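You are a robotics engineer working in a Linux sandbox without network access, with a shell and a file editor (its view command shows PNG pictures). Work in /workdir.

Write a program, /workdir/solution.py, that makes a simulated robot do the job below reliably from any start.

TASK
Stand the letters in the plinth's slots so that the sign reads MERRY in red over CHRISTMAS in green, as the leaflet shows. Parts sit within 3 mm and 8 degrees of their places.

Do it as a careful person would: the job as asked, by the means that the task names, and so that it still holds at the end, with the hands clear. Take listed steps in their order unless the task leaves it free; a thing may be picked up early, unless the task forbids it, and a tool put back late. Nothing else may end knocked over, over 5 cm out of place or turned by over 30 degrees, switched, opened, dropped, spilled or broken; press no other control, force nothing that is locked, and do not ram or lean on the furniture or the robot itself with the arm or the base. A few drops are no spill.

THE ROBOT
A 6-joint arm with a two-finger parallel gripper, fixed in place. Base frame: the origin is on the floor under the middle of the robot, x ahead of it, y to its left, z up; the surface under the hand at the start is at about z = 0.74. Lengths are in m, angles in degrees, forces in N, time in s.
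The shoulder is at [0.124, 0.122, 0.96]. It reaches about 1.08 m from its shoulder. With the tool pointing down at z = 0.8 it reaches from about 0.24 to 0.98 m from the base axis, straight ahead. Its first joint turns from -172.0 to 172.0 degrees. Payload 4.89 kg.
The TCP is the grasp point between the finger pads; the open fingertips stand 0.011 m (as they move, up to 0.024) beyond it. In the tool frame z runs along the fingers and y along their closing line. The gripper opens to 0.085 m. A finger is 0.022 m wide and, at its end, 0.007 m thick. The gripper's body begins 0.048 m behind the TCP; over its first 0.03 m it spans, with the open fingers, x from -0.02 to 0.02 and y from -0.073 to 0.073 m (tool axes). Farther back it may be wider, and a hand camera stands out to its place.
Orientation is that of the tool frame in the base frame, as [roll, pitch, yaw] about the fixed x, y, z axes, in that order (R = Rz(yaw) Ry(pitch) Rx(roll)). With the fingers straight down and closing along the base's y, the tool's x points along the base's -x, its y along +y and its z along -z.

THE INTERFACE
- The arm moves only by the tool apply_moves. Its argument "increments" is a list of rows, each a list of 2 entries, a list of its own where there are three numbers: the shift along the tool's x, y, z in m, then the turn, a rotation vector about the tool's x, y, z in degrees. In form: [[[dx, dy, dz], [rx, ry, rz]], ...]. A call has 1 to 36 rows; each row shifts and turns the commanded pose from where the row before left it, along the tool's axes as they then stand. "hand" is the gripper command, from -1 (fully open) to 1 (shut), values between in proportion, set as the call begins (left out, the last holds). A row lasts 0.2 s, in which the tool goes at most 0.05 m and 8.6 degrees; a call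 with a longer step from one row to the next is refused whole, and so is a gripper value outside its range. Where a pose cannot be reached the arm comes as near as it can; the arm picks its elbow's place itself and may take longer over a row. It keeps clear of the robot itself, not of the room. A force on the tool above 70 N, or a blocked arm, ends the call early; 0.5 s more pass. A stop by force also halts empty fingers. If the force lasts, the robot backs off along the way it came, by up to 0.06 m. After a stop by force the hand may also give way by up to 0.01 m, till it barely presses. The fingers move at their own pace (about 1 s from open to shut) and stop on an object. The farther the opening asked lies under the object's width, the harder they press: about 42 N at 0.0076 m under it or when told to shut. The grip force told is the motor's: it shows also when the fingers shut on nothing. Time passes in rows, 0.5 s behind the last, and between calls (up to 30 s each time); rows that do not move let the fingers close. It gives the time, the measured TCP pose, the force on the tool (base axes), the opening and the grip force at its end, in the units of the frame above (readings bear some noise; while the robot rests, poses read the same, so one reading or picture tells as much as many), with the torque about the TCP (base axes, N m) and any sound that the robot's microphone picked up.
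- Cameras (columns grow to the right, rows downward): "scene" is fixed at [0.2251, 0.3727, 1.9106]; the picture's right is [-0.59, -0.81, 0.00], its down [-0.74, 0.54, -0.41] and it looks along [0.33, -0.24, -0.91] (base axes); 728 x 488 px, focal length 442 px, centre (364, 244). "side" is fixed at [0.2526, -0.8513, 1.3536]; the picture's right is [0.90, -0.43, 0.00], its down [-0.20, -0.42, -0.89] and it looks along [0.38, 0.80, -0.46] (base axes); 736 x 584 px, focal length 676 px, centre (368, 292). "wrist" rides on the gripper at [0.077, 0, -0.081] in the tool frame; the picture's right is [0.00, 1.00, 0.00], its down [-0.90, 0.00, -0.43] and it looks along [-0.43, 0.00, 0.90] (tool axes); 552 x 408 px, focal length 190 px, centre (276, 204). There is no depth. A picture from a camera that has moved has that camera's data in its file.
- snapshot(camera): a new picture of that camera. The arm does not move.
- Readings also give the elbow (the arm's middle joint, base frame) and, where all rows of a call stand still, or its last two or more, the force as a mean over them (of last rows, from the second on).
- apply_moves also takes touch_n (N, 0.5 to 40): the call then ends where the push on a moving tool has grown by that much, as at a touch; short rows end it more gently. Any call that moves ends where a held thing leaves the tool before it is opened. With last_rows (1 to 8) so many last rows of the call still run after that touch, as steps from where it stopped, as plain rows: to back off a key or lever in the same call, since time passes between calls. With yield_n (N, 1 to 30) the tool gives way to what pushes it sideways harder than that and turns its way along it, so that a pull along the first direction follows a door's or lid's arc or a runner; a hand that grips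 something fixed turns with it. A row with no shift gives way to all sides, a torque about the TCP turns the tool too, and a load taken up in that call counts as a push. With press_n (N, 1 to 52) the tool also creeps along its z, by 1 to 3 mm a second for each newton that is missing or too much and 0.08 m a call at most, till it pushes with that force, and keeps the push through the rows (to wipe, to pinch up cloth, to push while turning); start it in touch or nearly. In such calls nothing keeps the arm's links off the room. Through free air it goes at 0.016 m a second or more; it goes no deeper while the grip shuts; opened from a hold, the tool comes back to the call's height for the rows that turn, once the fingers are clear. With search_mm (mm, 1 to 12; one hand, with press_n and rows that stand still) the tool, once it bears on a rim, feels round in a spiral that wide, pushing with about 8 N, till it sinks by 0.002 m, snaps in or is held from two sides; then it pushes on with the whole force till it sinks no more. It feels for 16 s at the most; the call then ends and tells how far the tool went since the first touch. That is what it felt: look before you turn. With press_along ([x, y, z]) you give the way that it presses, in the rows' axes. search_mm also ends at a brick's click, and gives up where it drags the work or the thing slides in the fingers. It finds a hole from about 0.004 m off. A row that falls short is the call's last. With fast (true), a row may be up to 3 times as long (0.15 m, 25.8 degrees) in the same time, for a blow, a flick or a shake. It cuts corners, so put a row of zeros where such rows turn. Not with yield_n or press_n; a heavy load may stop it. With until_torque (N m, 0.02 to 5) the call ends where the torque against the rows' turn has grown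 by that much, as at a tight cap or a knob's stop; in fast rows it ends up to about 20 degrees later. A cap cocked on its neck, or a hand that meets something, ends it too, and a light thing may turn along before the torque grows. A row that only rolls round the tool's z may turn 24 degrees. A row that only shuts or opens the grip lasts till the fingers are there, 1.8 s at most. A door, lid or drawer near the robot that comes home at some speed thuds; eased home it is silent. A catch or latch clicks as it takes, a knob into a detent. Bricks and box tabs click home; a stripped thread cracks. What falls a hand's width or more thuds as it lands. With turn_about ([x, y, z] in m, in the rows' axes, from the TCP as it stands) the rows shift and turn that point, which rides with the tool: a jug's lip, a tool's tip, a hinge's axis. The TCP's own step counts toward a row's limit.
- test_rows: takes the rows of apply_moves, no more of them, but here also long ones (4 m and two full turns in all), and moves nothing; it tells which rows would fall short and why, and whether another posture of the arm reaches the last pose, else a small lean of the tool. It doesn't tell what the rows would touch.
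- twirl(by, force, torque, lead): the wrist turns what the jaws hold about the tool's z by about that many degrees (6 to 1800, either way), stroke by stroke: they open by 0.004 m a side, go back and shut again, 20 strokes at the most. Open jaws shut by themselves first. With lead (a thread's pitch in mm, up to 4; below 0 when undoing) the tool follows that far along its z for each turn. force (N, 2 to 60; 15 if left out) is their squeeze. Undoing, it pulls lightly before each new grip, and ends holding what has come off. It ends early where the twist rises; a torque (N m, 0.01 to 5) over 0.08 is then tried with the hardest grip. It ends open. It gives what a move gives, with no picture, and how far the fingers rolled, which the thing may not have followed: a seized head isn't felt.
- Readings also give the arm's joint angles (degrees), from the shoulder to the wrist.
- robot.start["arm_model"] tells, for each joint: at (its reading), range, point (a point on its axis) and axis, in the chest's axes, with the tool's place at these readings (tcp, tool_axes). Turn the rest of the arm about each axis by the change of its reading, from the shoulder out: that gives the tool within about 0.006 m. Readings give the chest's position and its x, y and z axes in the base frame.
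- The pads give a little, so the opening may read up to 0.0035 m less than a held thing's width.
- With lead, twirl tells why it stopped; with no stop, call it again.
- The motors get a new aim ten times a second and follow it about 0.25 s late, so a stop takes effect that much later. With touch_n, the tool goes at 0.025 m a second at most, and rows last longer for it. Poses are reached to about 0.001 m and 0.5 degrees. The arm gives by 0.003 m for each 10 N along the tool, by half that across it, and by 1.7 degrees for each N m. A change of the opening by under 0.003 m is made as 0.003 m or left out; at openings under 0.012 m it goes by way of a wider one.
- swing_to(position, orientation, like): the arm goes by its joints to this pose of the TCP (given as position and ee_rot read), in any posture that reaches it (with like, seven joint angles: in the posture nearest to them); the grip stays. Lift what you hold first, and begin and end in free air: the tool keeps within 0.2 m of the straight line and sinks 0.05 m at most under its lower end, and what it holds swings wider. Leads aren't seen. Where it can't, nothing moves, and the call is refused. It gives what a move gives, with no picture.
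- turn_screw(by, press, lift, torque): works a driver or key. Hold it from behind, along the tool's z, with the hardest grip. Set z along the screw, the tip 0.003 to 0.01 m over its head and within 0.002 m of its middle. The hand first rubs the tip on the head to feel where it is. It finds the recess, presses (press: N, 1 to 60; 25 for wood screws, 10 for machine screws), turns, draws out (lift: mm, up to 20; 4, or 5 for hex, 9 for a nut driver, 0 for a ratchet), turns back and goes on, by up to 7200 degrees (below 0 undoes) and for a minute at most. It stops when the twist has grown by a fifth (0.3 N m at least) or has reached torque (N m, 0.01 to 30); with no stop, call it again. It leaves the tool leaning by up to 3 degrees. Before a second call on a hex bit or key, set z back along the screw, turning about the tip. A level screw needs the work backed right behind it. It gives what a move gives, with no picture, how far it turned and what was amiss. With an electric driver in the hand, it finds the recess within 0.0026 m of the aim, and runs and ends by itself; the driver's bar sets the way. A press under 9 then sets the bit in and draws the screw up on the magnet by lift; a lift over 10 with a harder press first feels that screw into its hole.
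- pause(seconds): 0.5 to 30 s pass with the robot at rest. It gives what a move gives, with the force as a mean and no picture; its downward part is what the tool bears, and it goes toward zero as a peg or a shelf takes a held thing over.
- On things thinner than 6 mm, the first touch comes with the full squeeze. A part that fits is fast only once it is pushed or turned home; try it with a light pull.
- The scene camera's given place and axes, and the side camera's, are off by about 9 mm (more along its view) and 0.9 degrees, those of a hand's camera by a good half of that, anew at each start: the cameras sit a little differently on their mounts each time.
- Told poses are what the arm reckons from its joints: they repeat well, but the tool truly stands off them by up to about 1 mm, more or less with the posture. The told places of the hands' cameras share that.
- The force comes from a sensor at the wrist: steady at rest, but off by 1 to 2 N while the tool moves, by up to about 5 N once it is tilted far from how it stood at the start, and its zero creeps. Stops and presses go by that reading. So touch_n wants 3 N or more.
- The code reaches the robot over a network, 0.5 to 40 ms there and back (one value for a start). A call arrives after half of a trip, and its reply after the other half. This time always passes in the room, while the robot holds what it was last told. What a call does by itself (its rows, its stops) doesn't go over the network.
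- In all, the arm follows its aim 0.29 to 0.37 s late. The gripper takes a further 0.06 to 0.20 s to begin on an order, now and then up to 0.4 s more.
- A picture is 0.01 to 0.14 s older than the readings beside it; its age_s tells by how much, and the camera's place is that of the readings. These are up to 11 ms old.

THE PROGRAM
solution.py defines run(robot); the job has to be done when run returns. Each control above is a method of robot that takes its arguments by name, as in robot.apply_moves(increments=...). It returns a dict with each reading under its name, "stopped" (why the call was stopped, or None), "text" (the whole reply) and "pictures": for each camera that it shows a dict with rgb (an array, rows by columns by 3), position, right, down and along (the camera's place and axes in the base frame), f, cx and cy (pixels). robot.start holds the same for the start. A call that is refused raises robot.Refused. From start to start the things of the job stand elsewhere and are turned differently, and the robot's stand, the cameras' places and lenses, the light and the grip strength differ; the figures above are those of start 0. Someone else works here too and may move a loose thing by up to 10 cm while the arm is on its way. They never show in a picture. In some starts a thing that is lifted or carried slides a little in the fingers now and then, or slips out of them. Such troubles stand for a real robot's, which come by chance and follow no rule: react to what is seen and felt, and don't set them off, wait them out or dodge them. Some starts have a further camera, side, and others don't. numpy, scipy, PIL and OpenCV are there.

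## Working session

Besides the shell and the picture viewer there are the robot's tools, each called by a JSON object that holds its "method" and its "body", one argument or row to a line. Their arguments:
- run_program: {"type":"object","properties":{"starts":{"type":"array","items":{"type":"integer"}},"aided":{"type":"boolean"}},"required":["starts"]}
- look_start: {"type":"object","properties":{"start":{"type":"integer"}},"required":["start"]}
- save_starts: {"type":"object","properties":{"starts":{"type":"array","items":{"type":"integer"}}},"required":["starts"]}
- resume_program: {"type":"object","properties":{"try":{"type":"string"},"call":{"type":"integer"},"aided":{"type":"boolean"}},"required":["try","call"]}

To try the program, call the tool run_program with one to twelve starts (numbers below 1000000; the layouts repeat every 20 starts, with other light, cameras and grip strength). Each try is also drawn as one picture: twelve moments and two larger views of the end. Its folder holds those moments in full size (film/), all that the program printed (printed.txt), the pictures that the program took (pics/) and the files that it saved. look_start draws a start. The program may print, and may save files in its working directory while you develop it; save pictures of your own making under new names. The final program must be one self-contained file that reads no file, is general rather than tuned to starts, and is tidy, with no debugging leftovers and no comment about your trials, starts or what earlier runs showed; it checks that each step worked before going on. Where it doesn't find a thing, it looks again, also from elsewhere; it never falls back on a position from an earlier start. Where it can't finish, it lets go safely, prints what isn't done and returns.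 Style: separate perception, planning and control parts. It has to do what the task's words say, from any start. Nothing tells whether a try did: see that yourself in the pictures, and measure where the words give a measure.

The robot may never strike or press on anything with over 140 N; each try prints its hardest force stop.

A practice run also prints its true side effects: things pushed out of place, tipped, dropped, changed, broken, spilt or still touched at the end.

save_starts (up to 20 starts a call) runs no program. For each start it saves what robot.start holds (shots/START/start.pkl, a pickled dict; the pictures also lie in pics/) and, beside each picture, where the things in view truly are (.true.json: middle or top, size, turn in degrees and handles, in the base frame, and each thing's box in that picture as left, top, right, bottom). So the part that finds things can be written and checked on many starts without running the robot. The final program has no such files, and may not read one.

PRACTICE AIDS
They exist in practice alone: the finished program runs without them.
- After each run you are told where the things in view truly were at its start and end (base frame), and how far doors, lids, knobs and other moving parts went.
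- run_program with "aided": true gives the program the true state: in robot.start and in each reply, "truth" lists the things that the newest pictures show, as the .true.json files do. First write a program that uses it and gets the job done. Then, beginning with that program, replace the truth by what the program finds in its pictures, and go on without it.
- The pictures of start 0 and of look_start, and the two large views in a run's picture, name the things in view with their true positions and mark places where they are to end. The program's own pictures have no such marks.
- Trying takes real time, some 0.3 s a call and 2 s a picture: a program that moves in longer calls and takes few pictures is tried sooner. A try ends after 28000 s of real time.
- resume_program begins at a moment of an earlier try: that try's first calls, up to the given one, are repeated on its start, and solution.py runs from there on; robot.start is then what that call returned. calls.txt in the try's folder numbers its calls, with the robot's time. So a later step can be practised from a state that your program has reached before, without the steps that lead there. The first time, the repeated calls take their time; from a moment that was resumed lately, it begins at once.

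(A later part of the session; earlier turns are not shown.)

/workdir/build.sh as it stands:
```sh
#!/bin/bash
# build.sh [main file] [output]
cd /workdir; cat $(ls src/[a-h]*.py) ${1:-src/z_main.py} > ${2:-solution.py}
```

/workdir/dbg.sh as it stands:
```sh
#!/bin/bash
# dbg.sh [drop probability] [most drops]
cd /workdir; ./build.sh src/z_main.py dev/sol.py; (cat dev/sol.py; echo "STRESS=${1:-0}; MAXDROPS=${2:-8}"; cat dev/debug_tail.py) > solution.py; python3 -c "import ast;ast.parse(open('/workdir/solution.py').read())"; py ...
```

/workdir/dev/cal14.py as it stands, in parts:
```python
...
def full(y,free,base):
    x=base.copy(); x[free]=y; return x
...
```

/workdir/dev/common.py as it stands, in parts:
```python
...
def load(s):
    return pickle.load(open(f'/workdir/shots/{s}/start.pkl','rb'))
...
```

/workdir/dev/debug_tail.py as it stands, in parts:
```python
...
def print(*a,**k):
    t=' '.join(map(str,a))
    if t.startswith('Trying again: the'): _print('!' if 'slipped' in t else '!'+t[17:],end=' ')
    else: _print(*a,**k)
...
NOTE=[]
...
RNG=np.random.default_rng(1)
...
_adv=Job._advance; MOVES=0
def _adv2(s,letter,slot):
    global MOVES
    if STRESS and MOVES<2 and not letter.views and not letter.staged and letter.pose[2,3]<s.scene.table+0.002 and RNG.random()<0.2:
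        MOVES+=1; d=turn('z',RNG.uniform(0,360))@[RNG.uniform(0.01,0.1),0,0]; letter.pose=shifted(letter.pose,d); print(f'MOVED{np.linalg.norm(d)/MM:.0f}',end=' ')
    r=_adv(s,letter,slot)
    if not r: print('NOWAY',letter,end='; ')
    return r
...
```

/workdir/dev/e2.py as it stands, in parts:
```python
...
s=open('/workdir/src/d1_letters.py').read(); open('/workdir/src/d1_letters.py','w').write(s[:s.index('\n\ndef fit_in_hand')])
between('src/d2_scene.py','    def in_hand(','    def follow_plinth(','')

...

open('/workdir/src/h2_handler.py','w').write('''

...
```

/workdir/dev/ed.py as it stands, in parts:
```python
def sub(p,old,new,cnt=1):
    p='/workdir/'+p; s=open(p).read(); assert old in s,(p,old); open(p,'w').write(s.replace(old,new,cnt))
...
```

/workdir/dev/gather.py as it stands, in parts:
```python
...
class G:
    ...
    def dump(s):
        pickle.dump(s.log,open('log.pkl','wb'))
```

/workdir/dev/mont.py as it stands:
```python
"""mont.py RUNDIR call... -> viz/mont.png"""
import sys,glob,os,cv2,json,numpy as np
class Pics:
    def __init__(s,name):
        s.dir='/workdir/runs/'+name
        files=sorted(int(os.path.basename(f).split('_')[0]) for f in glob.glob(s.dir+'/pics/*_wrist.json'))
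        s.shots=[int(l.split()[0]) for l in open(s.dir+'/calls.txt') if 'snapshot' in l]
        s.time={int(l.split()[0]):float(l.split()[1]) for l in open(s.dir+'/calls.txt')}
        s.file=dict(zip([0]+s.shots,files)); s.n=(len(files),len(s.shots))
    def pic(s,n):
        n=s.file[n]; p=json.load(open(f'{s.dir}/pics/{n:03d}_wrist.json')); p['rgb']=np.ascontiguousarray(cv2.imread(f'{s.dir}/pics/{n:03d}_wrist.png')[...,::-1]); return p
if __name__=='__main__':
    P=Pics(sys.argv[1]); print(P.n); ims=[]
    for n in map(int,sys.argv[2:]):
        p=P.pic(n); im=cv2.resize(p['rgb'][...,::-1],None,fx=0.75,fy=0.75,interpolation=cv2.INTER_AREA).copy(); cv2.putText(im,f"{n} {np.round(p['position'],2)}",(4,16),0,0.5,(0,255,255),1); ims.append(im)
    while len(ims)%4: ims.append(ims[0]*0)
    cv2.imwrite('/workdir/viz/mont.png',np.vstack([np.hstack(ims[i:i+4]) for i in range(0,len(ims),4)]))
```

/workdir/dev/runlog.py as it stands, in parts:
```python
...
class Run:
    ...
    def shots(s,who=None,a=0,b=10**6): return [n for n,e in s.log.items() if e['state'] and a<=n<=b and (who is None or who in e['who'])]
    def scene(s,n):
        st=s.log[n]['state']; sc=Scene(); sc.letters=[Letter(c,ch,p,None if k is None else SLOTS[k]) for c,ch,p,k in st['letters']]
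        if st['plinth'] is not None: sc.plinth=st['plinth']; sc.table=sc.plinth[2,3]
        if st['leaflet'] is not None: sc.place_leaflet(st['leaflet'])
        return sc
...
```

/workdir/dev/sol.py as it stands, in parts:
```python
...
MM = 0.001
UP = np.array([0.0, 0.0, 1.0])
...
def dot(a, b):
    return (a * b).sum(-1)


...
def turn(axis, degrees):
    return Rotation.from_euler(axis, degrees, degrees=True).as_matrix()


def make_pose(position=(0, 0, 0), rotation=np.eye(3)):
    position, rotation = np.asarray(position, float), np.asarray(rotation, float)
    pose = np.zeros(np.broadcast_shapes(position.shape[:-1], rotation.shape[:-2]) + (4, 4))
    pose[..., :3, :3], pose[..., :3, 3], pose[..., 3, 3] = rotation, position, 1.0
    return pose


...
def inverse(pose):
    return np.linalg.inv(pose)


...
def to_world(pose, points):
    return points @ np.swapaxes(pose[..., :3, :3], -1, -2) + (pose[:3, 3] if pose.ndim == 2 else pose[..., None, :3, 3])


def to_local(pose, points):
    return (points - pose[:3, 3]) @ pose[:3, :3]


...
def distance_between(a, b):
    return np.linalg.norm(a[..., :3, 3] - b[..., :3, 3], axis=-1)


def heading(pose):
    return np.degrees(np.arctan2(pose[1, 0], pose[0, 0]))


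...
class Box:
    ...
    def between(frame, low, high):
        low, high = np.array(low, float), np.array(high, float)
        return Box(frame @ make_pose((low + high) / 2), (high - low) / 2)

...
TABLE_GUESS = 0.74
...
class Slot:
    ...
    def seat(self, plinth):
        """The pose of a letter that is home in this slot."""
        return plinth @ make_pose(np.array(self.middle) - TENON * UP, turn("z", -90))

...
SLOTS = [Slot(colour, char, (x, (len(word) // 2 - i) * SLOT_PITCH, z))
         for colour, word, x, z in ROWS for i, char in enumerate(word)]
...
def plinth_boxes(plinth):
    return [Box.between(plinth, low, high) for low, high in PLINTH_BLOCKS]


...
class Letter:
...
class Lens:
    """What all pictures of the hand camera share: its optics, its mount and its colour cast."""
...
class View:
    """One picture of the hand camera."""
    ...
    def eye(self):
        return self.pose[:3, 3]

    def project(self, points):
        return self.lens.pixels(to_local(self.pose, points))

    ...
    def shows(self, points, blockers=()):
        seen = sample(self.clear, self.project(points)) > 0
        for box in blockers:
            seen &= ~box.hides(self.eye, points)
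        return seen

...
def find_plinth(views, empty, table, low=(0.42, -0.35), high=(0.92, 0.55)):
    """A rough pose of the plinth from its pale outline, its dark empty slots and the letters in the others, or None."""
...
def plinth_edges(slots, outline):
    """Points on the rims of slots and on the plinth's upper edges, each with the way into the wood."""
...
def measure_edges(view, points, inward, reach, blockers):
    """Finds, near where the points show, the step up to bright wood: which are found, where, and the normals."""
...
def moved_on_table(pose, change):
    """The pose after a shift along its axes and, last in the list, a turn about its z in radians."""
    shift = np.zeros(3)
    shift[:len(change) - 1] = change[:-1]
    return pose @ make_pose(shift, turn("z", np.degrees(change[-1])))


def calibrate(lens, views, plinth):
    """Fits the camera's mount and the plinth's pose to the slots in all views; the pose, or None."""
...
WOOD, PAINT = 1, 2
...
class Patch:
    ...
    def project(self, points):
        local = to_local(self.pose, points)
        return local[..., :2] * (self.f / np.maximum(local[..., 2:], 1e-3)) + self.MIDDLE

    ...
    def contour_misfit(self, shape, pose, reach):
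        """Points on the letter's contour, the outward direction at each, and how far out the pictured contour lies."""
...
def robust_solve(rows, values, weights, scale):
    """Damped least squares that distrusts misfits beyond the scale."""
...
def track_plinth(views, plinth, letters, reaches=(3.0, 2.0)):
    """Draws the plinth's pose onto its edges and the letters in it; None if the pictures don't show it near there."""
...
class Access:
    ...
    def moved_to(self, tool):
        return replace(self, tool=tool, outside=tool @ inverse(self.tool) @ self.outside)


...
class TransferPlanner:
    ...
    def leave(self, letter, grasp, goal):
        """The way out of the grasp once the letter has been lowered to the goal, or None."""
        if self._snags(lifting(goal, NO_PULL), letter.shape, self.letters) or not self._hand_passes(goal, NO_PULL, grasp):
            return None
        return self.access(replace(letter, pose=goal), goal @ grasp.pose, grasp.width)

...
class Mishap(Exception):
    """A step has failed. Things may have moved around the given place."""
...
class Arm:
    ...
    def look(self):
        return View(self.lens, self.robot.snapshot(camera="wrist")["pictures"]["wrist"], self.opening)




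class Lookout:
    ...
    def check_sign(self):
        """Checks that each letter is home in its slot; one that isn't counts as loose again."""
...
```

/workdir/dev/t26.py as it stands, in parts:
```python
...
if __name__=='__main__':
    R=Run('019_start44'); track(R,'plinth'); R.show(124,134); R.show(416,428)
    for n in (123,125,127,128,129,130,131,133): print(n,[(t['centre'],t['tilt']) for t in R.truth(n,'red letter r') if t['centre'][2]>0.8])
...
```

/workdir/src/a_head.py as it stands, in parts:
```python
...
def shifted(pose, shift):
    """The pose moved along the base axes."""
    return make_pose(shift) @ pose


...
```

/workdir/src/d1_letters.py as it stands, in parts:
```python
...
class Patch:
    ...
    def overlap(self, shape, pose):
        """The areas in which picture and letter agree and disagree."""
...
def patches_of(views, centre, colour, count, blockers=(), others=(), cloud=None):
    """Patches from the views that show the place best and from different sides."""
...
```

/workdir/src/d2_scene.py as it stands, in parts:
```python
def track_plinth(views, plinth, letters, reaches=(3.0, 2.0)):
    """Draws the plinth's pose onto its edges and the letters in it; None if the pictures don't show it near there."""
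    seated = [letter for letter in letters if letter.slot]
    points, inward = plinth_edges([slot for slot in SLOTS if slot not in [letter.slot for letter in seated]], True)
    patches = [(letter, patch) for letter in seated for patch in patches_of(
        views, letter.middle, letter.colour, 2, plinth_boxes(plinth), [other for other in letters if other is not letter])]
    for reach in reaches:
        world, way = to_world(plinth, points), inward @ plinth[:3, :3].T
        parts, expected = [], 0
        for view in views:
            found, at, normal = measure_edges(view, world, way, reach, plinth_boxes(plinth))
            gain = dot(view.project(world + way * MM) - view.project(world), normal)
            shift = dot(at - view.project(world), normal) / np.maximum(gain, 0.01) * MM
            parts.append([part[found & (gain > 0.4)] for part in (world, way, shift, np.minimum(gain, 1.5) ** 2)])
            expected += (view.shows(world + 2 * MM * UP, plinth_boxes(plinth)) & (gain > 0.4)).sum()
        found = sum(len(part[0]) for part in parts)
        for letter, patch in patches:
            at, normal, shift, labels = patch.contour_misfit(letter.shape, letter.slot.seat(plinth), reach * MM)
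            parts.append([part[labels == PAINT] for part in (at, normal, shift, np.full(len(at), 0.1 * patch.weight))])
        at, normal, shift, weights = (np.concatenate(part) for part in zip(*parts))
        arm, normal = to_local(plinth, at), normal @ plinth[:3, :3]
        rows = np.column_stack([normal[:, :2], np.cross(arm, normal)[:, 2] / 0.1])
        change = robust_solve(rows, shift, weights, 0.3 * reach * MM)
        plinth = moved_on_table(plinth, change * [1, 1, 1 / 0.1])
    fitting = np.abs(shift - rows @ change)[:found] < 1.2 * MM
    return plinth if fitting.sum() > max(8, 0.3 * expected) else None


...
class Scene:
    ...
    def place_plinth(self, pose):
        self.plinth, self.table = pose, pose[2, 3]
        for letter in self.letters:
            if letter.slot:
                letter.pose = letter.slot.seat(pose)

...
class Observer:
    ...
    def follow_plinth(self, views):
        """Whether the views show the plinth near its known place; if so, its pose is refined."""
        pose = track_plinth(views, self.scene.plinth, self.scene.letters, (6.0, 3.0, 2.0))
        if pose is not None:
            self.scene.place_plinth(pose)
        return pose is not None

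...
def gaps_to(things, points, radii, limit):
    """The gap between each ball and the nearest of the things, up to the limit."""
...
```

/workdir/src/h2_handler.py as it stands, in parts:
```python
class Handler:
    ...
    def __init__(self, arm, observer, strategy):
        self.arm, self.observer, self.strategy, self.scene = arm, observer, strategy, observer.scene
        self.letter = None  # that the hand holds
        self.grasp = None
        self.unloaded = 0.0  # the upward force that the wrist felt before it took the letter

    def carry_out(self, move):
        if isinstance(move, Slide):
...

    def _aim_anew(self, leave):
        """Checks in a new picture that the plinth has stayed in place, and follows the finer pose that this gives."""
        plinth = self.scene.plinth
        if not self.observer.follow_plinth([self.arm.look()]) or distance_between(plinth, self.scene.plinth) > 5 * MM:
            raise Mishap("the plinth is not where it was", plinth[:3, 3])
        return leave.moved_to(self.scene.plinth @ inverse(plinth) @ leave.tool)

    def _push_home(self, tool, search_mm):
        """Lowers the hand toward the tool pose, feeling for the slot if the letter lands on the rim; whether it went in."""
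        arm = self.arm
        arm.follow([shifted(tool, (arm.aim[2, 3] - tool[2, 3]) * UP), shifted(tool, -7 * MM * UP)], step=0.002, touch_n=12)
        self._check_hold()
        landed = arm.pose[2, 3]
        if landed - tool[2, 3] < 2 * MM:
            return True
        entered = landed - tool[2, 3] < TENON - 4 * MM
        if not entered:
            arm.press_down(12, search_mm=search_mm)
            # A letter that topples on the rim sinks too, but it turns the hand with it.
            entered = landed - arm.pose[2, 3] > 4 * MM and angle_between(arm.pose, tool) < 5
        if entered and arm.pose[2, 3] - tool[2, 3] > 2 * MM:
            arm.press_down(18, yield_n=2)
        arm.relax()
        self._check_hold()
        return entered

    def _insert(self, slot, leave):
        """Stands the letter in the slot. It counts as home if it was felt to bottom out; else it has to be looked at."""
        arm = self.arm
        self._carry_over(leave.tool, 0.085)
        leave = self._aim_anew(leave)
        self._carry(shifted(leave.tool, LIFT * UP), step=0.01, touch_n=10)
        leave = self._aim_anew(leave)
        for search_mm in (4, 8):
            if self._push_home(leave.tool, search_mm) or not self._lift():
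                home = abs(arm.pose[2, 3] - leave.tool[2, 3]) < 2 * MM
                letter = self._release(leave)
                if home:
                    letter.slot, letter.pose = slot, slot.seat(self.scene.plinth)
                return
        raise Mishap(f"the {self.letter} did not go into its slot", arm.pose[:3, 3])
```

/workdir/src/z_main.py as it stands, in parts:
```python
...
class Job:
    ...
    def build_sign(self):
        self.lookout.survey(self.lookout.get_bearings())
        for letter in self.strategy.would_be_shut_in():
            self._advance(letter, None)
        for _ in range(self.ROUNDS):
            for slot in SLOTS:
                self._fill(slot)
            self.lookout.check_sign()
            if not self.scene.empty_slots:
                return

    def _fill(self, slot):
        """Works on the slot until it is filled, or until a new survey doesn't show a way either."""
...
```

View /workdir/viz/mont.png

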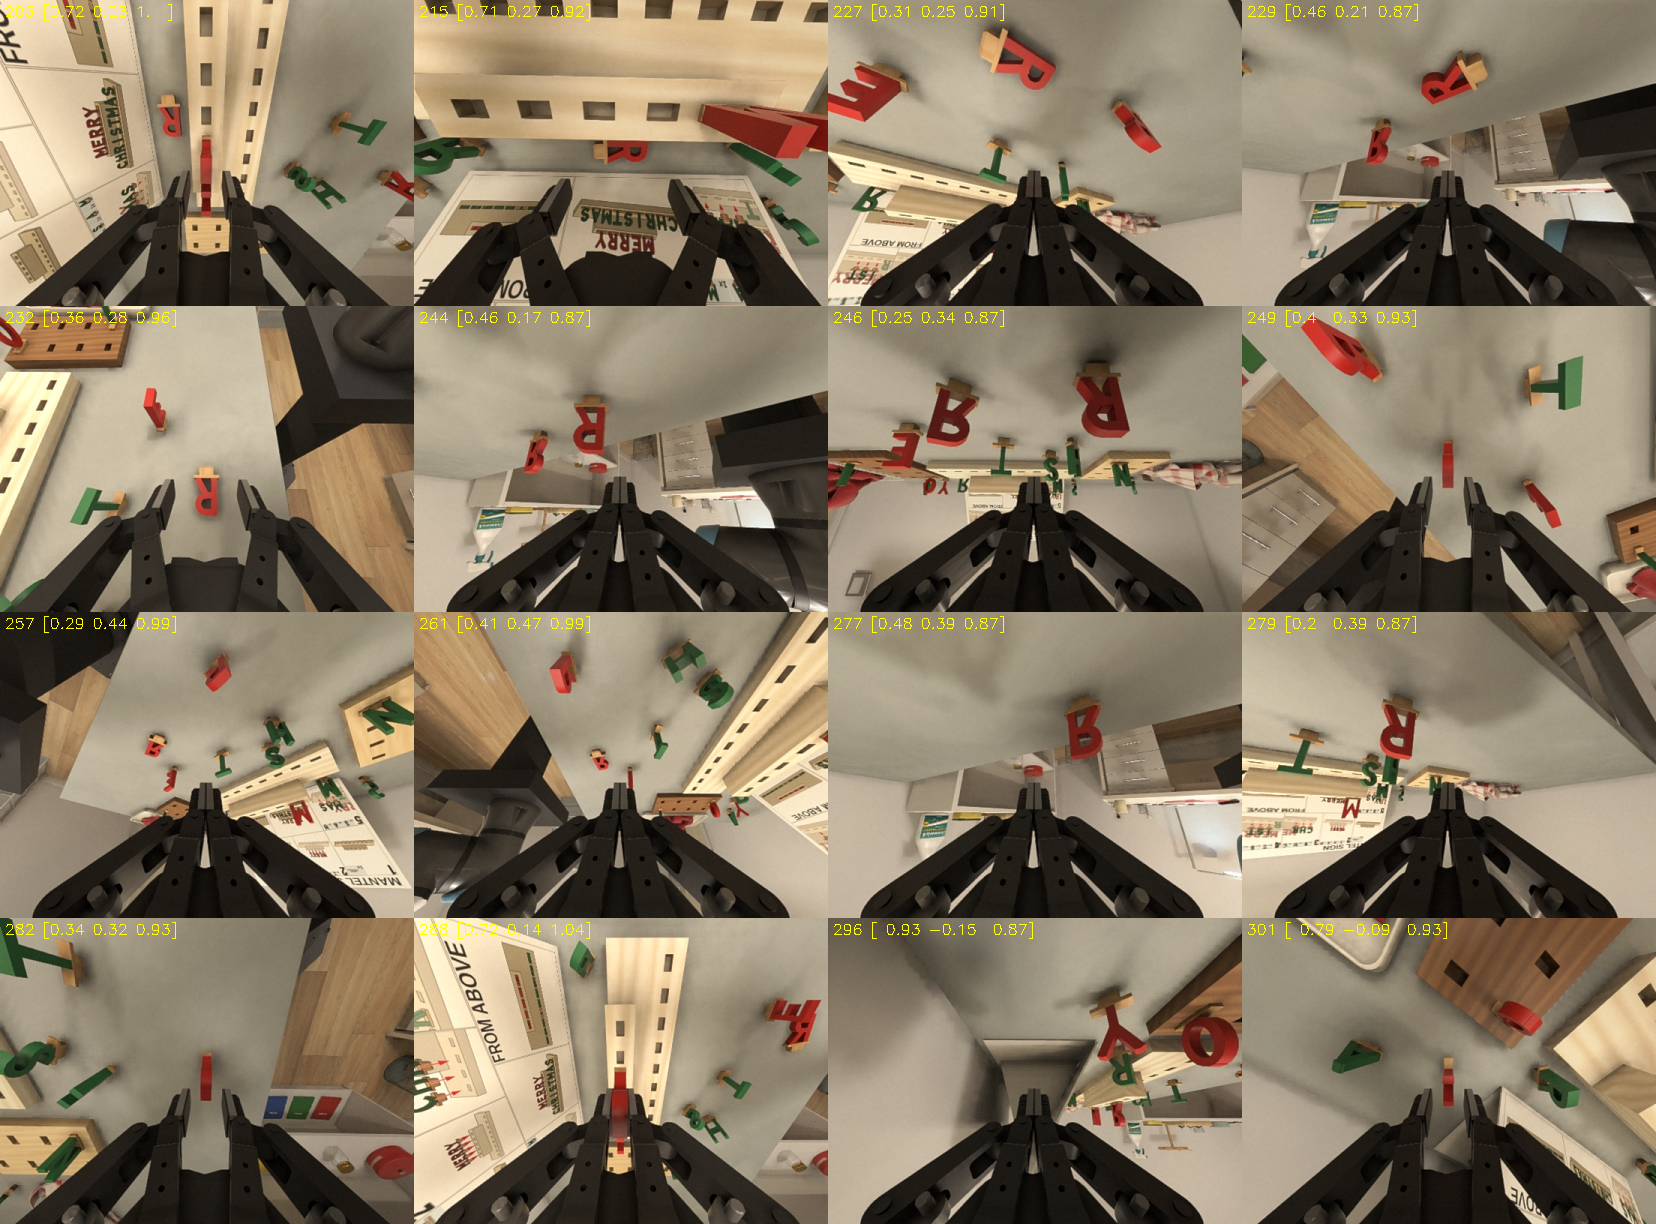

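```bash
cd /workdir/dev; sed -n '600,800p' ../runs/024_start65/calls.txt | awk '{printf "%s%s ", ($4=="snapshot"?"P":""), ($4=="snapshot"?$1:".")}' | fold -w 200; echo; python3 - <<'EOF'
from mont import *
P=Pics('024_start65')
for n in P.shots:
    if 604<=n<=800:
        p=P.pic(n)
        if p['position'][2]>0.96 and abs(p['position'][0]-0.72)<0.1 and abs(p['position'][1]-0.28)<0.16: print(n,np.round(p['position'],3),end='; ')
EOF
```

```text
P600 . P602 . P604 . P606 . . P609 . . . . . P615 . P617 . . . . . . . . . . . . . . . . . P635 . P637 . P639 . P641 . P643 . P645 . P647 . P649 . P651 . P653 . P655 . P657 . . P660 . . . . . P666 . P
668 . . . . . P674 . P676 . . P679 . . . . . . . . . . . P691 . P693 . . P696 . . . . . P702 . P704 . . . . . . . P712 . P714 . P716 . P718 . P720 . P722 . P724 . P726 . P728 . P730 . P732 . P734 . . 
P737 . . . . . P743 . P745 . . . . . . . P753 . P755 . P757 . P759 . P761 . P763 . P765 . P767 . P769 . P771 . P773 . P775 . . P778 . . . . . P784 . P786 . . . . . . . P794 . P796 . P798 . P800 
615 [0.723 0.235 1.036]; 617 [0.723 0.235 0.981]; 637 [0.773 0.236 1.03 ]; 641 [0.642 0.314 1.031]; 647 [0.772 0.389 1.031]; 666 [0.722 0.236 1.037]; 668 [0.722 0.236 0.981]; 702 [0.722 0.189 1.035]; 704 [0.723 0.19  0.981]; 716 [0.789 0.206 1.031]; 726 [0.735 0.336 1.031]; 743 [0.722 0.182 1.036]; 745 [0.722 0.183 0.982]; 757 [0.79  0.205 1.031]; 767 [0.735 0.336 1.031]; 784 [0.722 0.182 1.036]; 786 [0.722 0.182 0.981]; 798 [0.789 0.206 1.03 ]; 
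```

```bash
cd /workdir/dev; python3 mont.py 024_start65 609 615 617 635 666 668 674 696 702 704 712 743
```

```text
(737, 736)
```

View /workdir/viz/mont.png

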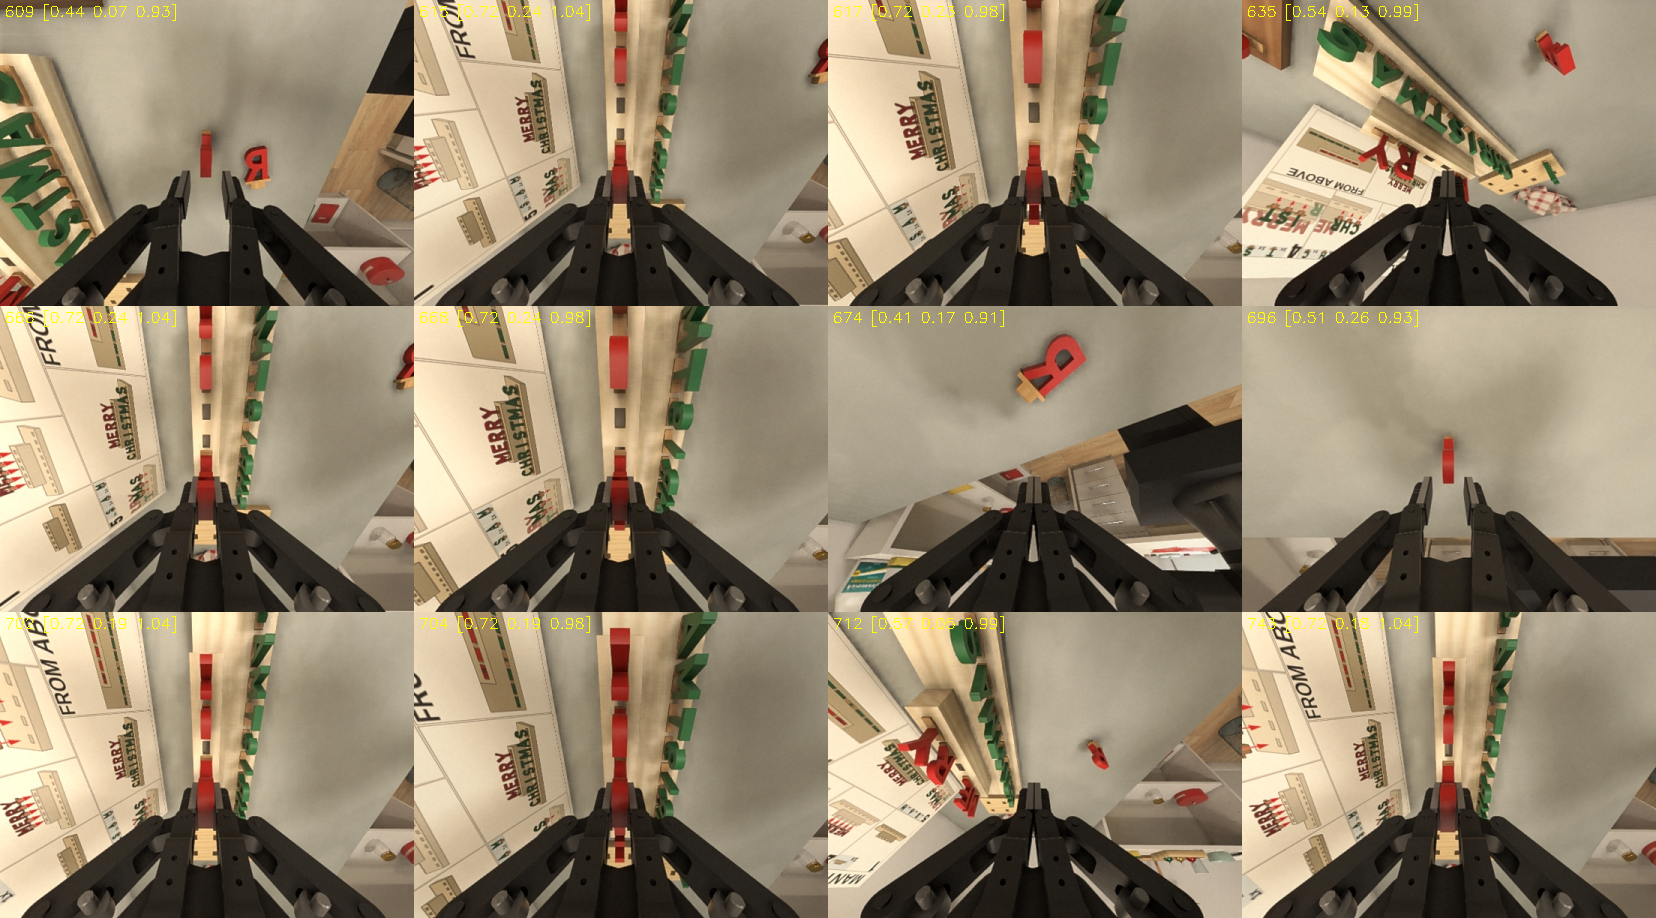

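```bash
cd /workdir/dev; export OMP_NUM_THREADS=1 OPENBLAS_NUM_THREADS=1; cp ../solution.py sol.py; cat > t29.py <<'EOF'
from runlog import *
from mont import Pics
np.set_printoptions(precision=2,suppress=True,linewidth=200)
def case65():
    P=Pics('024_start65'); p0=P.pic(0)
    if not os.path.exists('cache/c65.pkl'):
        mount=make_pose([0.077,0,-0.081],np.eye(3)); st=pickle.load(open(sorted(glob.glob('/workdir/shots/*/start.pkl'))[0],'rb'))
        st=pickle.load(open('/workdir/shots/65/start.pkl','rb'))
        lens=Lens(p0,make_pose(st['position'],turn('xyz',st['ee_rot']))); views=[View(lens,P.pic(n),0.0) for n in P.shots[:30]]
        pl=find_plinth(views[:1],SLOTS,TABLE_GUESS); pl=calibrate(lens,views[:11],pl); pl=calibrate(lens,views,pl)
        pickle.dump((st['position'],st['ee_rot'],lens.error,lens.table_tint,pl),open('cache/c65.pkl','wb'))
    a,b,err,tint,pl=pickle.load(open('cache/c65.pkl','rb')); lens=Lens(p0,make_pose(a,turn('xyz',b))); lens.error,lens.table_tint,lens.calibrated=err,tint,True
    return P,lens,pl
def stats(views,plinth,letters):
    seated=letters
    points,inward=plinth_edges([s for s in SLOTS if s not in [l.slot for l in seated]],True)
    world,way=to_world(plinth,points),inward@plinth[:3,:3].T; out=[]
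    for view in views:
        found,at,normal=measure_edges(view,world,way,2.0,plinth_boxes(plinth))[:3]
        gain=dot(view.project(world+way*MM)-view.project(world),normal)
        out+=[(found&(gain>0.4)).sum(),(view.shows(world+2*MM*UP,plinth_boxes(plinth))&(gain>0.4)).sum()]
    return out
if __name__=='__main__':
    P,lens,pl=case65(); print(pl[:3,3]*1000,heading(pl))
    for n,empty in ((615,[1,2]),(617,[1,2]),(666,[1,2]),(668,[1,2]),(702,[2]),(704,[2]),(743,[2]),(745,[2])):
        letters=[Letter(s.colour,s.char,s.seat(pl),s) for k,s in enumerate(SLOTS) if k not in empty]; v=View(lens,P.pic(n),0.0115)
        r=track_plinth([v],pl,letters,(6.,3.,2.)); print(n,stats([v],pl,letters),None if r is None else (r[:3,3]*1000,round(heading(r),2)))
EOF
ls ../shots | tr '\n' ' '
```

```text
0 1 10 11 12 13 14 15 16 17 18 19 2 3 4 5 6 7 8 9 
```

{"method": "save_starts", "body": {
  "starts": [65]
}}

```text
shots/65: start.pkl, pics/000_scene.true.json, pics/000_wrist.true.json, pics/000_side.true.json
```

```bash
cd /workdir/dev; export OMP_NUM_THREADS=1 OPENBLAS_NUM_THREADS=1; time python3 t29.py
```

```text
[683.61 259.98 739.33] 0.013732699034829128
615 [np.int64(38), np.int64(68)] (array([683.27, 259.79, 739.33]), np.float64(0.01))
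617 [np.int64(25), np.int64(59)] (array([683.27, 260.09, 739.33]), np.float64(0.1))
666 [np.int64(40), np.int64(68)] (array([682.23, 260.23, 739.33]), np.float64(0.23))
668 [np.int64(26), np.int64(60)] (array([682.17, 260.23, 739.33]), np.float64(0.23))
702 [np.int64(23), np.int64(49)] (array([682.26, 260.06, 739.33]), np.float64(0.26))
704 [np.int64(8), np.int64(45)] None
743 [np.int64(22), np.int64(50)] (array([682.33, 260.15, 739.33]), np.float64(0.28))
745 [np.int64(8), np.int64(43)] None
real	0m2.897s
user	0m2.666s
sys	0m0.149s
```

```bash
cd /workdir/dev; export OMP_NUM_THREADS=1 OPENBLAS_NUM_THREADS=1; cat > t30.py <<'EOF'
from t29 import *
def cases():
    P,lens,pl=case65(); pl=track_plinth([View(lens,P.pic(666),0.0115)],pl,[Letter(s.colour,s.char,s.seat(pl),s) for k,s in enumerate(SLOTS) if k not in (1,2)],(6.,3.,2.))
    for n,empty in ((666,[1,2]),(668,[1,2]),(702,[2]),(704,[2]),(743,[2]),(745,[2]),(784,[2]),(786,[2])):
        yield f'65/{n}',View(lens,P.pic(n),0.0115),pl,[Letter(s.colour,s.char,s.seat(pl),s) for k,s in enumerate(SLOTS) if k not in empty]
    for name in ('019_start40','019_start44','020_start46','020_start52','020_start59'):
        R=Run(name)
        for n in R.shots('_aim_anew'):
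            sc=R.scene(n); yield f'{name[-2:]}/{n}',R.view(n),sc.plinth,sc.letters
def letter_agreement(views,plinth,letters):
    seated=[l for l in letters if l.slot]
    patches=[(l,p) for l in seated for p in patches_of(views,l.middle,l.colour,2,plinth_boxes(plinth),[o for o in letters if o is not l])]
    return patches
def moved(pl,letters,d):
    q=shifted(pl,d); return q,[replace(l,pose=l.slot.seat(q)) if l.slot else l for l in letters]
if __name__=='__main__':
    rng=np.random.default_rng(0)
    for name,v,pl,letters in cases():
        k=sum(bool(l.slot) for l in letters)
        if k<6: continue
        out=[]
        for size in (0,0.004,0.008,0.02,0.046):
            d=size*(turn('z',rng.uniform(0,360))[:,0] if size!=0.046 else np.array([0,1,0])); q,ls=moved(pl,letters,d)
            ps=letter_agreement([v],q,ls); rw=sum((p.weight*np.array(p.overlap(l.shape,l.pose)) for l,p in ps),np.zeros(2))
            out.append(f'{rw[0]/(rw.sum()+30):.2f}({rw.sum():.0f})')
        print(name,k,[int(x) for x in stats([v],pl,[l for l in letters if l.slot])],*out,flush=True)
EOF
time python3 t30.py > o1.txt; head -8 o1.txt; awk 'NR>8 && NR%4==0' o1.txt
```

```text
65/666 12 [42, 67] 0.89(8326) 0.74(9187) 0.33(11669) 0.03(12769) 0.49(9309)
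65/668 12 [28, 59] 0.93(8991) 0.63(10774) 0.42(13407) 0.38(15895) 0.51(13394)
65/702 13 [23, 49] 0.89(8017) 0.59(9487) 0.48(10678) 0.03(13359) 0.55(8764)
65/704 13 [10, 45] 0.92(11725) 0.61(13860) 0.55(14963) 0.19(21043) 0.59(12759)
65/743 13 [24, 50] 0.91(7858) 0.63(9361) 0.52(10308) 0.08(16134) 0.54(8391)
65/745 13 [9, 43] 0.92(11343) 0.64(13095) 0.47(15874) 0.16(23976) 0.59(12281)
65/784 13 [24, 50] 0.91(7851) 0.67(9149) 0.32(12371) 0.03(13415) 0.54(8347)
65/786 13 [10, 43] 0.92(11416) 0.65(13646) 0.49(15667) 0.12(23804) 0.59(12351)
40/223 7 [72, 88] 0.95(21189) 0.71(24789) 0.47(30818) 0.26(33838) 0.68(24916)
40/279 9 [65, 75] 0.94(16904) 0.77(18662) 0.69(20143) 0.33(27143) 0.67(14587)
40/375 11 [62, 71] 0.90(4483) 0.66(5502) 0.36(8162) 0.12(6861) 0.03(1574)
40/415 13 [25, 33] 0.01(3) 0.00(0) 0.00(833) 0.00(3092) 0.14(12)
44/252 7 [55, 69] 0.95(18994) 0.68(22688) 0.61(23179) 0.38(29569) 0.70(21893)
44/341 9 [55, 59] 0.93(15573) 0.70(17803) 0.47(23735) 0.42(21780) 0.67(15320)
44/380 11 [61, 70] 0.90(4540) 0.77(4799) 0.35(8368) 0.28(9535) 0.01(1332)
44/419 13 [22, 33] 0.00(0) 0.00(159) 0.00(639) 0.00(2830) 0.00(0)
46/607 6 [101, 111] 0.97(13176) 0.67(16389) 0.65(16661) 0.49(17970) 0.50(21283)
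46/700 8 [59, 68] 0.95(16707) 0.74(18841) 0.47(24151) 0.34(23318) 0.71(18220)
46/775 10 [65, 74] 0.95(7563) 0.80(8199) 0.54(10956) 0.31(14009) 0.50(4291)
46/813 12 [50, 54] 0.68(800) 0.74(725) 0.52(717) 0.02(1889) 0.08(15)
52/527 6 [66, 77] 0.93(16776) 0.63(20547) 0.55(22201) 0.31(27930) 0.57(23027)
52/800 8 [60, 71] 0.95(16452) 0.63(20444) 0.50(23808) 0.24(28746) 0.66(18528)
52/862 10 [73, 87] 0.97(10133) 0.73(12232) 0.41(16273) 0.26(24774) 0.51(6735)
52/953 12 [42, 51] 0.00(0) 0.00(3) 0.02(169) 0.00(907) 0.00(0)
59/521 6 [58, 67] 0.91(13808) 0.73(15406) 0.70(15581) 0.35(20062) 0.44(21436)
59/759 9 [62, 68] 0.96(15733) 0.69(18464) 0.55(20489) 0.28(31839) 0.65(13066)
59/849 11 [60, 70] 0.95(3157) 0.73(3854) 0.62(3762) 0.19(11486) 0.00(574)
59/911 13 [27, 33] 0.00(0) 0.00(0) 0.00(0) 0.14(1530) 0.00(0)
real	0m11.725s
user	0m10.912s
sys	0m0.184s
```

```bash
cd /workdir/dev; export OMP_NUM_THREADS=1 OPENBLAS_NUM_THREADS=1; cat > e.py <<'EOF'
from ed import *
sub('src/d2_scene.py','''    fitting = np.abs(shift - rows @ change)[:found] < 1.2 * MM
    return plinth if fitting.sum() > max(8, 0.3 * expected) else None
''','''    # Letters hide most edges of a plinth that is nearly full, but then they show where it is themselves.
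    fitting = np.abs(shift - rows @ change)[:found] < 1.2 * MM
    right, wrong = sum((patch.weight * np.array(patch.overlap(letter.shape, letter.slot.seat(plinth)))
                        for letter, patch in patches), np.zeros(2))
    return plinth if fitting.sum() > max(8, 0.3 * expected) or right > 4 * wrong + 500 else None
''')
sub('src/h2_handler.py','''        self.unloaded = 0.0  # the upward force that the wrist felt before it took the letter
''','''        self.unloaded = 0.0  # the upward force that the wrist felt before it took the letter
        self.plinth_sought = False  # whether the last insertion was broken off to look for the plinth
''')
between('src/h2_handler.py','    def _aim_anew(','    def _push_home(','''    def _aim_anew(self, leave):
        """Checks in a new picture that the plinth has stayed in place, and follows the finer pose that this gives.

        If the picture doesn't show it although it has just been found again, the hand goes on by touch.
        """
        plinth = self.scene.plinth
        shown = self.observer.follow_plinth([self.arm.look()])
        if not (shown or self.plinth_sought) or distance_between(plinth, self.scene.plinth) > 5 * MM:
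            self.plinth_sought = True
            raise Mishap("the plinth is not where it was", plinth[:3, 3])
        return leave.moved_to(self.scene.plinth @ inverse(plinth) @ leave.tool)

''')
sub('src/h2_handler.py','''        leave = self._aim_anew(leave)
        for search_mm in (4, 8):
''','''        leave = self._aim_anew(leave)
        self.plinth_sought = False
        for search_mm in (4, 8):
''')
sub('src/z_main.py','''            for slot in SLOTS:
                self._fill(slot)
            self.lookout.check_sign()
            if not self.scene.empty_slots:
                return

''','''            self._fill_in_order()
            self.lookout.check_sign()
            if not self.scene.empty_slots:
                return

    def _fill_in_order(self):
        """Always works on the first empty slot, so that a letter that had to make way goes back at once."""
        passed = []
        for _ in range(2 * len(SLOTS)):
            slot = next((slot for slot in self.scene.empty_slots if slot not in passed), None)
            if slot is None:
                return
            self._fill(slot)
            if slot in self.scene.empty_slots:
                passed.append(slot)

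''')
EOF
cat ed.py; python3 e.py; cd ..; ./build.sh src/z_main.py dev/sol.py; grep -n -A14 'def _aim_anew' dev/sol.py; cd dev; cat > t31.py <<'EOF'
from t30 import *
rng=np.random.default_rng(0); bad=tot=rej=n0=0
for name,v,pl,letters in cases():
    k=sum(bool(l.slot) for l in letters)
    r=track_plinth([v],pl,letters,(6.,3.,2.)); n0+=1; rej+=r is None
    if name.startswith('65') or r is None: print(name,k,None if r is None else ((r[:3,3]-pl[:3,3])[:2]*1000,round(heading(r)-heading(pl),2)))
    if k<5: continue
    for size in (0.003,0.008,0.012,0.02,0.046,0.08):
        d=size*(turn('z',rng.uniform(0,360))[:,0] if size!=0.046 else np.array([0,1,0])); q,ls=moved(pl,letters,d)
        s=track_plinth([v],q,ls,(6.,3.,2.)); tot+=1
        if s is not None and distance_between(s,q)<=0.005 and distance_between(s,pl)>0.002:
            bad+=1; print('  false',name,k,d[:2]*1000,(s[:3,3]-pl[:3,3])[:2]*1000)
print(n0,'rejected',rej,'| shifted',tot,'false',bad)
EOF
time python3 t31.py > o1.txt; grep -v false o1.txt; grep -c 'false.*46\.\]' o1.txt; grep false o1.txt | grep -v '46\.\]' | head -40
```

```text
def sub(p,old,new,cnt=1):
    p='/workdir/'+p; s=open(p).read(); assert old in s,(p,old); open(p,'w').write(s.replace(old,new,cnt))
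def between(p,a,b,new):
    p='/workdir/'+p; s=open(p).read(); i=s.index(a); j=s.index(b,i) if b else len(s); open(p,'w').write(s[:i]+new+s[j:])
2370:    def _aim_anew(self, leave):
2371-        """Checks in a new picture that the plinth has stayed in place, and follows the finer pose that this gives.
2372-
2373-        If the picture doesn't show it although it has just been found again, the hand goes on by touch.
2374-        """
2375-        plinth = self.scene.plinth
2376-        shown = self.observer.follow_plinth([self.arm.look()])
2377-        if not (shown or self.plinth_sought) or distance_between(plinth, self.scene.plinth) > 5 * MM:
2378-            self.plinth_sought = True
2379-            raise Mishap("the plinth is not where it was", plinth[:3, 3])
2380-        return leave.moved_to(self.scene.plinth @ inverse(plinth) @ leave.tool)
2381-
2382-    def _push_home(self, tool, search_mm):
2383-        """Lowers the hand toward the tool pose, feeling for the slot if the letter lands on the rim; whether it went in."""
2384-        arm = self.arm
65/666 12 (array([0.02, 0.01]), np.float64(0.04))
65/668 12 (array([-0.06, -0.01]), np.float64(0.0))
65/702 13 (array([ 0.03, -0.15]), np.float64(0.03))
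65/704 13 (array([0.01, 0.02]), np.float64(0.03))
65/743 13 (array([ 0.09, -0.09]), np.float64(0.07))
65/745 13 (array([0.18, 0.04]), np.float64(0.02))
65/784 13 (array([ 0.01, -0.  ]), np.float64(0.08))
65/786 13 (array([0.15, 0.09]), np.float64(0.01))
78
  false 65/668 12 [ 73.43 -31.74] [ 73.63 -33.25]
  false 40/204 6 [  3.44 -11.5 ] [ -0.01 -13.36]
  false 40/277 9 [  4.46 -19.5 ] [  0.   -18.13]
  false 40/373 11 [  3.84 -11.37] [-0.16 -8.62]
  false 40/393 12 [ -2.31 -11.78] [-0.37 -8.39]
  false 40/413 13 [11.73 -2.54] [11.24 -0.38]
  false 44/341 9 [ -0.88 -80.  ] [ -0.99 -79.68]
  false 44/380 11 [  1.7  -11.88] [-0.37 -9.87]
  false 44/399 12 [ -2.97 -79.94] [ -0.97 -80.95]
  false 44/419 13 [ 5.6  -5.71] [ 4.02 -6.31]
  false 44/419 13 [-11.82   2.08] [-11.75   0.19]
  false 44/466 13 [-8.    0.17] [-3.47  0.24]
  false 46/587 5 [  4.29 -11.21] [  0.1  -10.82]
  false 46/643 7 [  3.89 -19.62] [  0.14 -18.14]
  false 46/698 8 [  3.47 -11.49] [ -0.07 -12.18]
  false 46/811 12 [ -4.79 -19.42] [ -0.22 -17.96]
  false 46/813 12 [-7.84 -1.61] [-8.15 -0.2 ]
  false 46/813 12 [  4.64 -11.06] [ 0.49 -8.53]
  false 46/864 13 [  0.23 -12.  ] [  0.05 -11.77]
  false 52/525 6 [ -2.49 -11.74] [  0.17 -11.96]
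  false 52/841 9 [ -0.16 -20.  ] [ -0.12 -17.9 ]
  false 52/951 12 [ 7.4  -3.04] [5.06 0.22]
  false 52/977 13 [-1.67 -7.82] [-0.5 -7.6]
  false 52/977 13 [11.91 -1.47] [11.42 -0.02]
  false 52/979 13 [ 1.41 -7.87] [ 0.79 -7.87]
  false 59/360 5 [  2.07 -11.82] [  0.03 -13.06]
  false 59/362 5 [-3.77 -7.06] [-0.36 -4.62]
  false 59/362 5 [  0.79 -11.97] [ -0.31 -14.01]
  false 59/519 6 [ -4.14 -11.26] [  0.13 -11.33]
  false 59/826 10 [ 3.84 11.37] [-0.02  9.66]
  false 59/828 10 [2.87 7.47] [0.04 8.55]
  false 59/828 10 [8.87 8.08] [7.66 8.12]
  false 59/892 12 [-7.47 -2.86] [-4.57  0.17]
  false 59/909 13 [-2.62  7.56] [-1.15  9.07]
  false 59/909 13 [-11.51  -3.4 ] [-11.23  -0.3 ]
  false 59/911 13 [-7.33 -3.21] [-9.31 -0.11]
  false 59/911 13 [11.95 -1.07] [11.81 -0.12]
148 rejected 0 | shifted 600 false 115
real	0m26.059s
user	0m25.660s
sys	0m0.113s
```

```bash
cd /workdir/dev; export OMP_NUM_THREADS=1 OPENBLAS_NUM_THREADS=1; cat > e.py <<'EOF'
from ed import *
between('src/d2_scene.py','def track_plinth(','# =====','''def track_plinth(views, plinth, letters, reaches=(6.0, 3.0, 2.0)):
    """Draws the plinth's pose onto its edges and the letters in it; None if the pictures don't show it near there."""
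    seated = [letter for letter in letters if letter.slot]
    points, inward = plinth_edges([slot for slot in SLOTS if slot not in [letter.slot for letter in seated]], True)
    patches = [(letter, patch) for letter in seated for patch in patches_of(
        views, letter.middle, letter.colour, 2, plinth_boxes(plinth), [other for other in letters if other is not letter])]
    for reach in reaches:
        world, way = to_world(plinth, points), inward @ plinth[:3, :3].T
        parts, expected = [], 0
        for view in views:
            found, at, normal = measure_edges(view, world, way, reach, plinth_boxes(plinth))
            gain = dot(view.project(world + way * MM) - view.project(world), normal)
            shift = dot(at - view.project(world), normal) / np.maximum(gain, 0.01) * MM
            parts.append([part[found & (gain > 0.4)] for part in (world, way, shift, np.minimum(gain, 1.5) ** 2)])
            expected += np.abs(inward[view.shows(world + 2 * MM * UP, plinth_boxes(plinth)) & (gain > 0.4), :2]).sum(0)
        edges = sum(len(part[0]) for part in parts)
        for letter, patch in patches:
            at, normal, shift, labels = patch.contour_misfit(letter.shape, letter.slot.seat(plinth), reach * MM)
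            parts.append([part[labels == PAINT] for part in (at, normal, shift, np.full(len(at), 0.1 * patch.weight))])
        at, normal, shift, weights = (np.concatenate(part) for part in zip(*parts))
        arm, normal = to_local(plinth, at), normal @ plinth[:3, :3]
        rows = np.column_stack([normal[:, :2], np.cross(arm, normal)[:, 2] / 0.1])
        change = robust_solve(rows, shift, weights, 0.3 * reach * MM)
        plinth = moved_on_table(plinth, change * [1, 1, 1 / 0.1])
    # Edges have to fit both across and along the plinth. Where its letters hide them, these have to fit instead.
    fitting = np.abs(normal[:edges, :2])[np.abs(shift - rows @ change)[:edges] < 1.2 * MM].sum(0)
    right, wrong = sum((patch.weight * np.array(patch.overlap(letter.shape, letter.slot.seat(plinth)))
                        for letter, patch in patches), np.zeros(2))
    global DBG; DBG=(fitting.round(),expected,round(right/(right+wrong+30),2),round(right+wrong))
    return plinth if (fitting > np.maximum(0.4 * expected, 2.5)).all() or right > 4 * wrong + 500 else None


''')
sub('src/d2_scene.py','self.scene.letters, (6.0, 3.0, 2.0))','self.scene.letters)')
EOF
python3 e.py; cd ..; ./build.sh src/z_main.py dev/sol.py; grep -n 'track_plinth' dev/sol.py; cd dev; cat > t31.py <<'EOF'
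from t30 import *
import t30
def more():
    yield from cases()
    for name in ('019_start42','020_start49','020_start56','020_start57','013_start22','013_start23','013_start27'):
        try: R=Run(name)
        except Exception as e: print(name,'skip'); continue
        for n in R.shots('_aim_anew'):
            sc=R.scene(n); yield f'{name[-2:]}/{n}',R.view(n),sc.plinth,sc.letters
rng=np.random.default_rng(0); bad=tot=rej=n0=0; low=[]
for name,v,pl,letters in more():
    k=sum(bool(l.slot) for l in letters)
    r=track_plinth([v],pl,letters); n0+=1; rej+=r is None; D=S.DBG
    if D[2]<0.85 or D[3]<1200: low.append(((D[0]/np.maximum(D[1],1)).min(),name,k,D))
    if r is None: print('REJ',name,k,D)
    for size in (0.003,0.008,0.012,0.02,0.04,0.08):
        d=size*turn('z',rng.uniform(0,360))[:,0]; q,ls=moved(pl,letters,d)
        s=track_plinth([v],q,ls); tot+=1
        if s is not None and distance_between(s,q)<=0.005 and distance_between(s,pl)>0.002:
            bad+=1; print('  false',name,k,d[:2]*1000,(s[:3,3]-pl[:3,3])[:2]*1000,S.DBG)
print(n0,'rejected',rej,'| shifted',tot,'false',bad)
for x in sorted(low,key=lambda x:x[0])[:12]: print(x)
EOF
time python3 t31.py > o1.txt; grep -v '  false' o1.txt; grep '  false' o1.txt | head -30
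```

```text
1038:def track_plinth(views, plinth, letters, reaches=(6.0, 3.0, 2.0)):
1260:        pose = track_plinth(views, self.scene.plinth, self.scene.letters)
REJ 44/213 5 (array([29., 17.]), array([54., 46.]), np.float64(0.0), 0)
REJ 27/522 5 (array([27., 25.]), array([83., 34.]), np.float64(0.77), 138)
REJ 27/524 5 (array([22., 16.]), array([59., 31.]), np.float64(0.0), 0)
337 rejected 3 | shifted 2022 false 3
(np.float64(0.3253012048192771), '27/522', 5, (array([27., 25.]), array([83., 34.]), np.float64(0.77), 138))
(np.float64(0.3695652173913043), '44/213', 5, (array([29., 17.]), array([54., 46.]), np.float64(0.0), 0))
(np.float64(0.3728813559322034), '27/524', 5, (array([22., 16.]), array([59., 31.]), np.float64(0.0), 0))
(np.float64(0.4418604651162791), '44/211', 5, (array([48., 19.]), array([80., 43.]), np.float64(0.0), 0))
(np.float64(0.46153846153846156), '22/851', 13, (array([ 6., 16.]), array([13., 19.]), np.float64(0.0), 0))
(np.float64(0.5384615384615384), '42/452', 13, (array([ 7., 16.]), array([13., 19.]), np.float64(0.0), 0))
(np.float64(0.5952380952380952), '52/422', 5, (array([50., 19.]), array([84., 19.]), np.float64(0.73), 121))
(np.float64(0.6111111111111112), '52/132', 1, (array([87., 33.]), array([114.,  54.]), np.float64(0.79), 2924))
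(np.float64(0.6111111111111112), '27/179', 1, (array([90., 33.]), array([117.,  54.]), np.float64(0.82), 2681))
(np.float64(0.6428571428571429), '40/415', 13, (array([ 9., 16.]), array([14., 19.]), np.float64(0.01), 3))
(np.float64(0.6428571428571429), '44/419', 13, (array([ 9., 13.]), array([14., 19.]), np.float64(0.0), 0))
(np.float64(0.6428571428571429), '44/466', 13, (array([ 9., 16.]), array([14., 19.]), np.float64(0.0), 0))
  false 52/420 5 [-12.32  15.75] [-8.29 16.38] (array([0., 3.]), array([100.,  28.]), np.float64(0.87), 1390)
  false 49/611 4 [ -0.75 -19.99] [  0.   -20.75] (array([23.,  3.]), array([73., 51.]), np.float64(0.93), 654)
  false 57/607 5 [7.56 2.61] [4.22 0.08] (array([ 0., 20.]), array([42., 30.]), np.float64(0.84), 5172)
real	0m58.534s
user	0m56.845s
sys	0m0.408s
```

```bash
cd /workdir/dev; export OMP_NUM_THREADS=1 OPENBLAS_NUM_THREADS=1; cat > e.py <<'EOF'
from ed import *
sub('src/d2_scene.py','np.maximum(0.4 * expected, 2.5)).all() or right > 4 * wrong + 500','np.maximum(0.3 * expected, 2.5)).all() or right > 4 * wrong + 800')
EOF
python3 e.py; cd ..; ./build.sh src/z_main.py dev/sol.py; cd dev; python3 t31.py > o1.txt; grep -v '  false' o1.txt | head -3; grep '  false' o1.txt | head -30
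cat > t32.py <<'EOF'
from t30 import *
# multi-view uses: refind / check_sign
def groups(R,who):
    g=[]
    for n in R.shots(who):
        if g and n-g[-1][-1]<=4: g[-1].append(n)
        else: g.append([n])
    return g
for name in ('019_start40','019_start42','019_start44','020_start46','020_start49','020_start52','020_start56','020_start57','020_start59'):
    R=Run(name)
    for who in ('locate_plinth','check_sign','search'):
        for g in groups(R,who):
            sc=R.scene(g[-1]); vs=[R.view(n) for n in g]
            if who=='search' and gaps_to(plinth_boxes(sc.plinth),np.mean([v.eye for v in vs],0)*[1,1,0]+[0,0,0.76],0.0,1.0)>0.2: continue
            r=track_plinth(vs,sc.plinth,sc.letters); D=S.DBG; sh=(D[0]/np.maximum(D[1],1))
            if r is None or (sh.min()<0.45 and D[2]<0.85): print(name[-2:],who,g[0],len(g),sum(bool(l.slot) for l in sc.letters),r is not None,D,flush=True)
print('done')
EOF
python3 t32.py
```

```text
337 rejected 0 | shifted 2022 false 1
(np.float64(0.3253012048192771), '27/522', 5, (array([27., 25.]), array([83., 34.]), np.float64(0.77), 138))
(np.float64(0.3695652173913043), '44/213', 5, (array([29., 17.]), array([54., 46.]), np.float64(0.0), 0))
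  false 57/607 5 [7.56 2.61] [4.22 0.08] (array([ 0., 20.]), array([42., 30.]), np.float64(0.84), 5172)
done
```

```bash
cd /workdir/dev; cat > e.py <<'EOF'
from ed import *
between('src/d2_scene.py','    global DBG;','    return plinth if (fitting','')
sub('dev/debug_tail.py','''    r=_adv(s,letter,slot)
''','''    if STRESS and not NOTE and not STATE.get('pm') and slot and letter.views==() and RNG.random()<0.07:
        STATE['pm']=1; d=turn('z',RNG.uniform(0,360))@[RNG.uniform(0.01,0.1),0,0]; d[0]=np.clip(d[0],-0.03,0.015); s.scene.place_plinth(shifted(s.scene.plinth,d)); print('PLINTH',(d[:2]/MM).round(),end=' ')
    r=_adv(s,letter,slot)
''')
EOF
python3 e.py; cd ..; ./dbg.sh 0.22 4; grep -c DBG solution.py
```

```text
0
```

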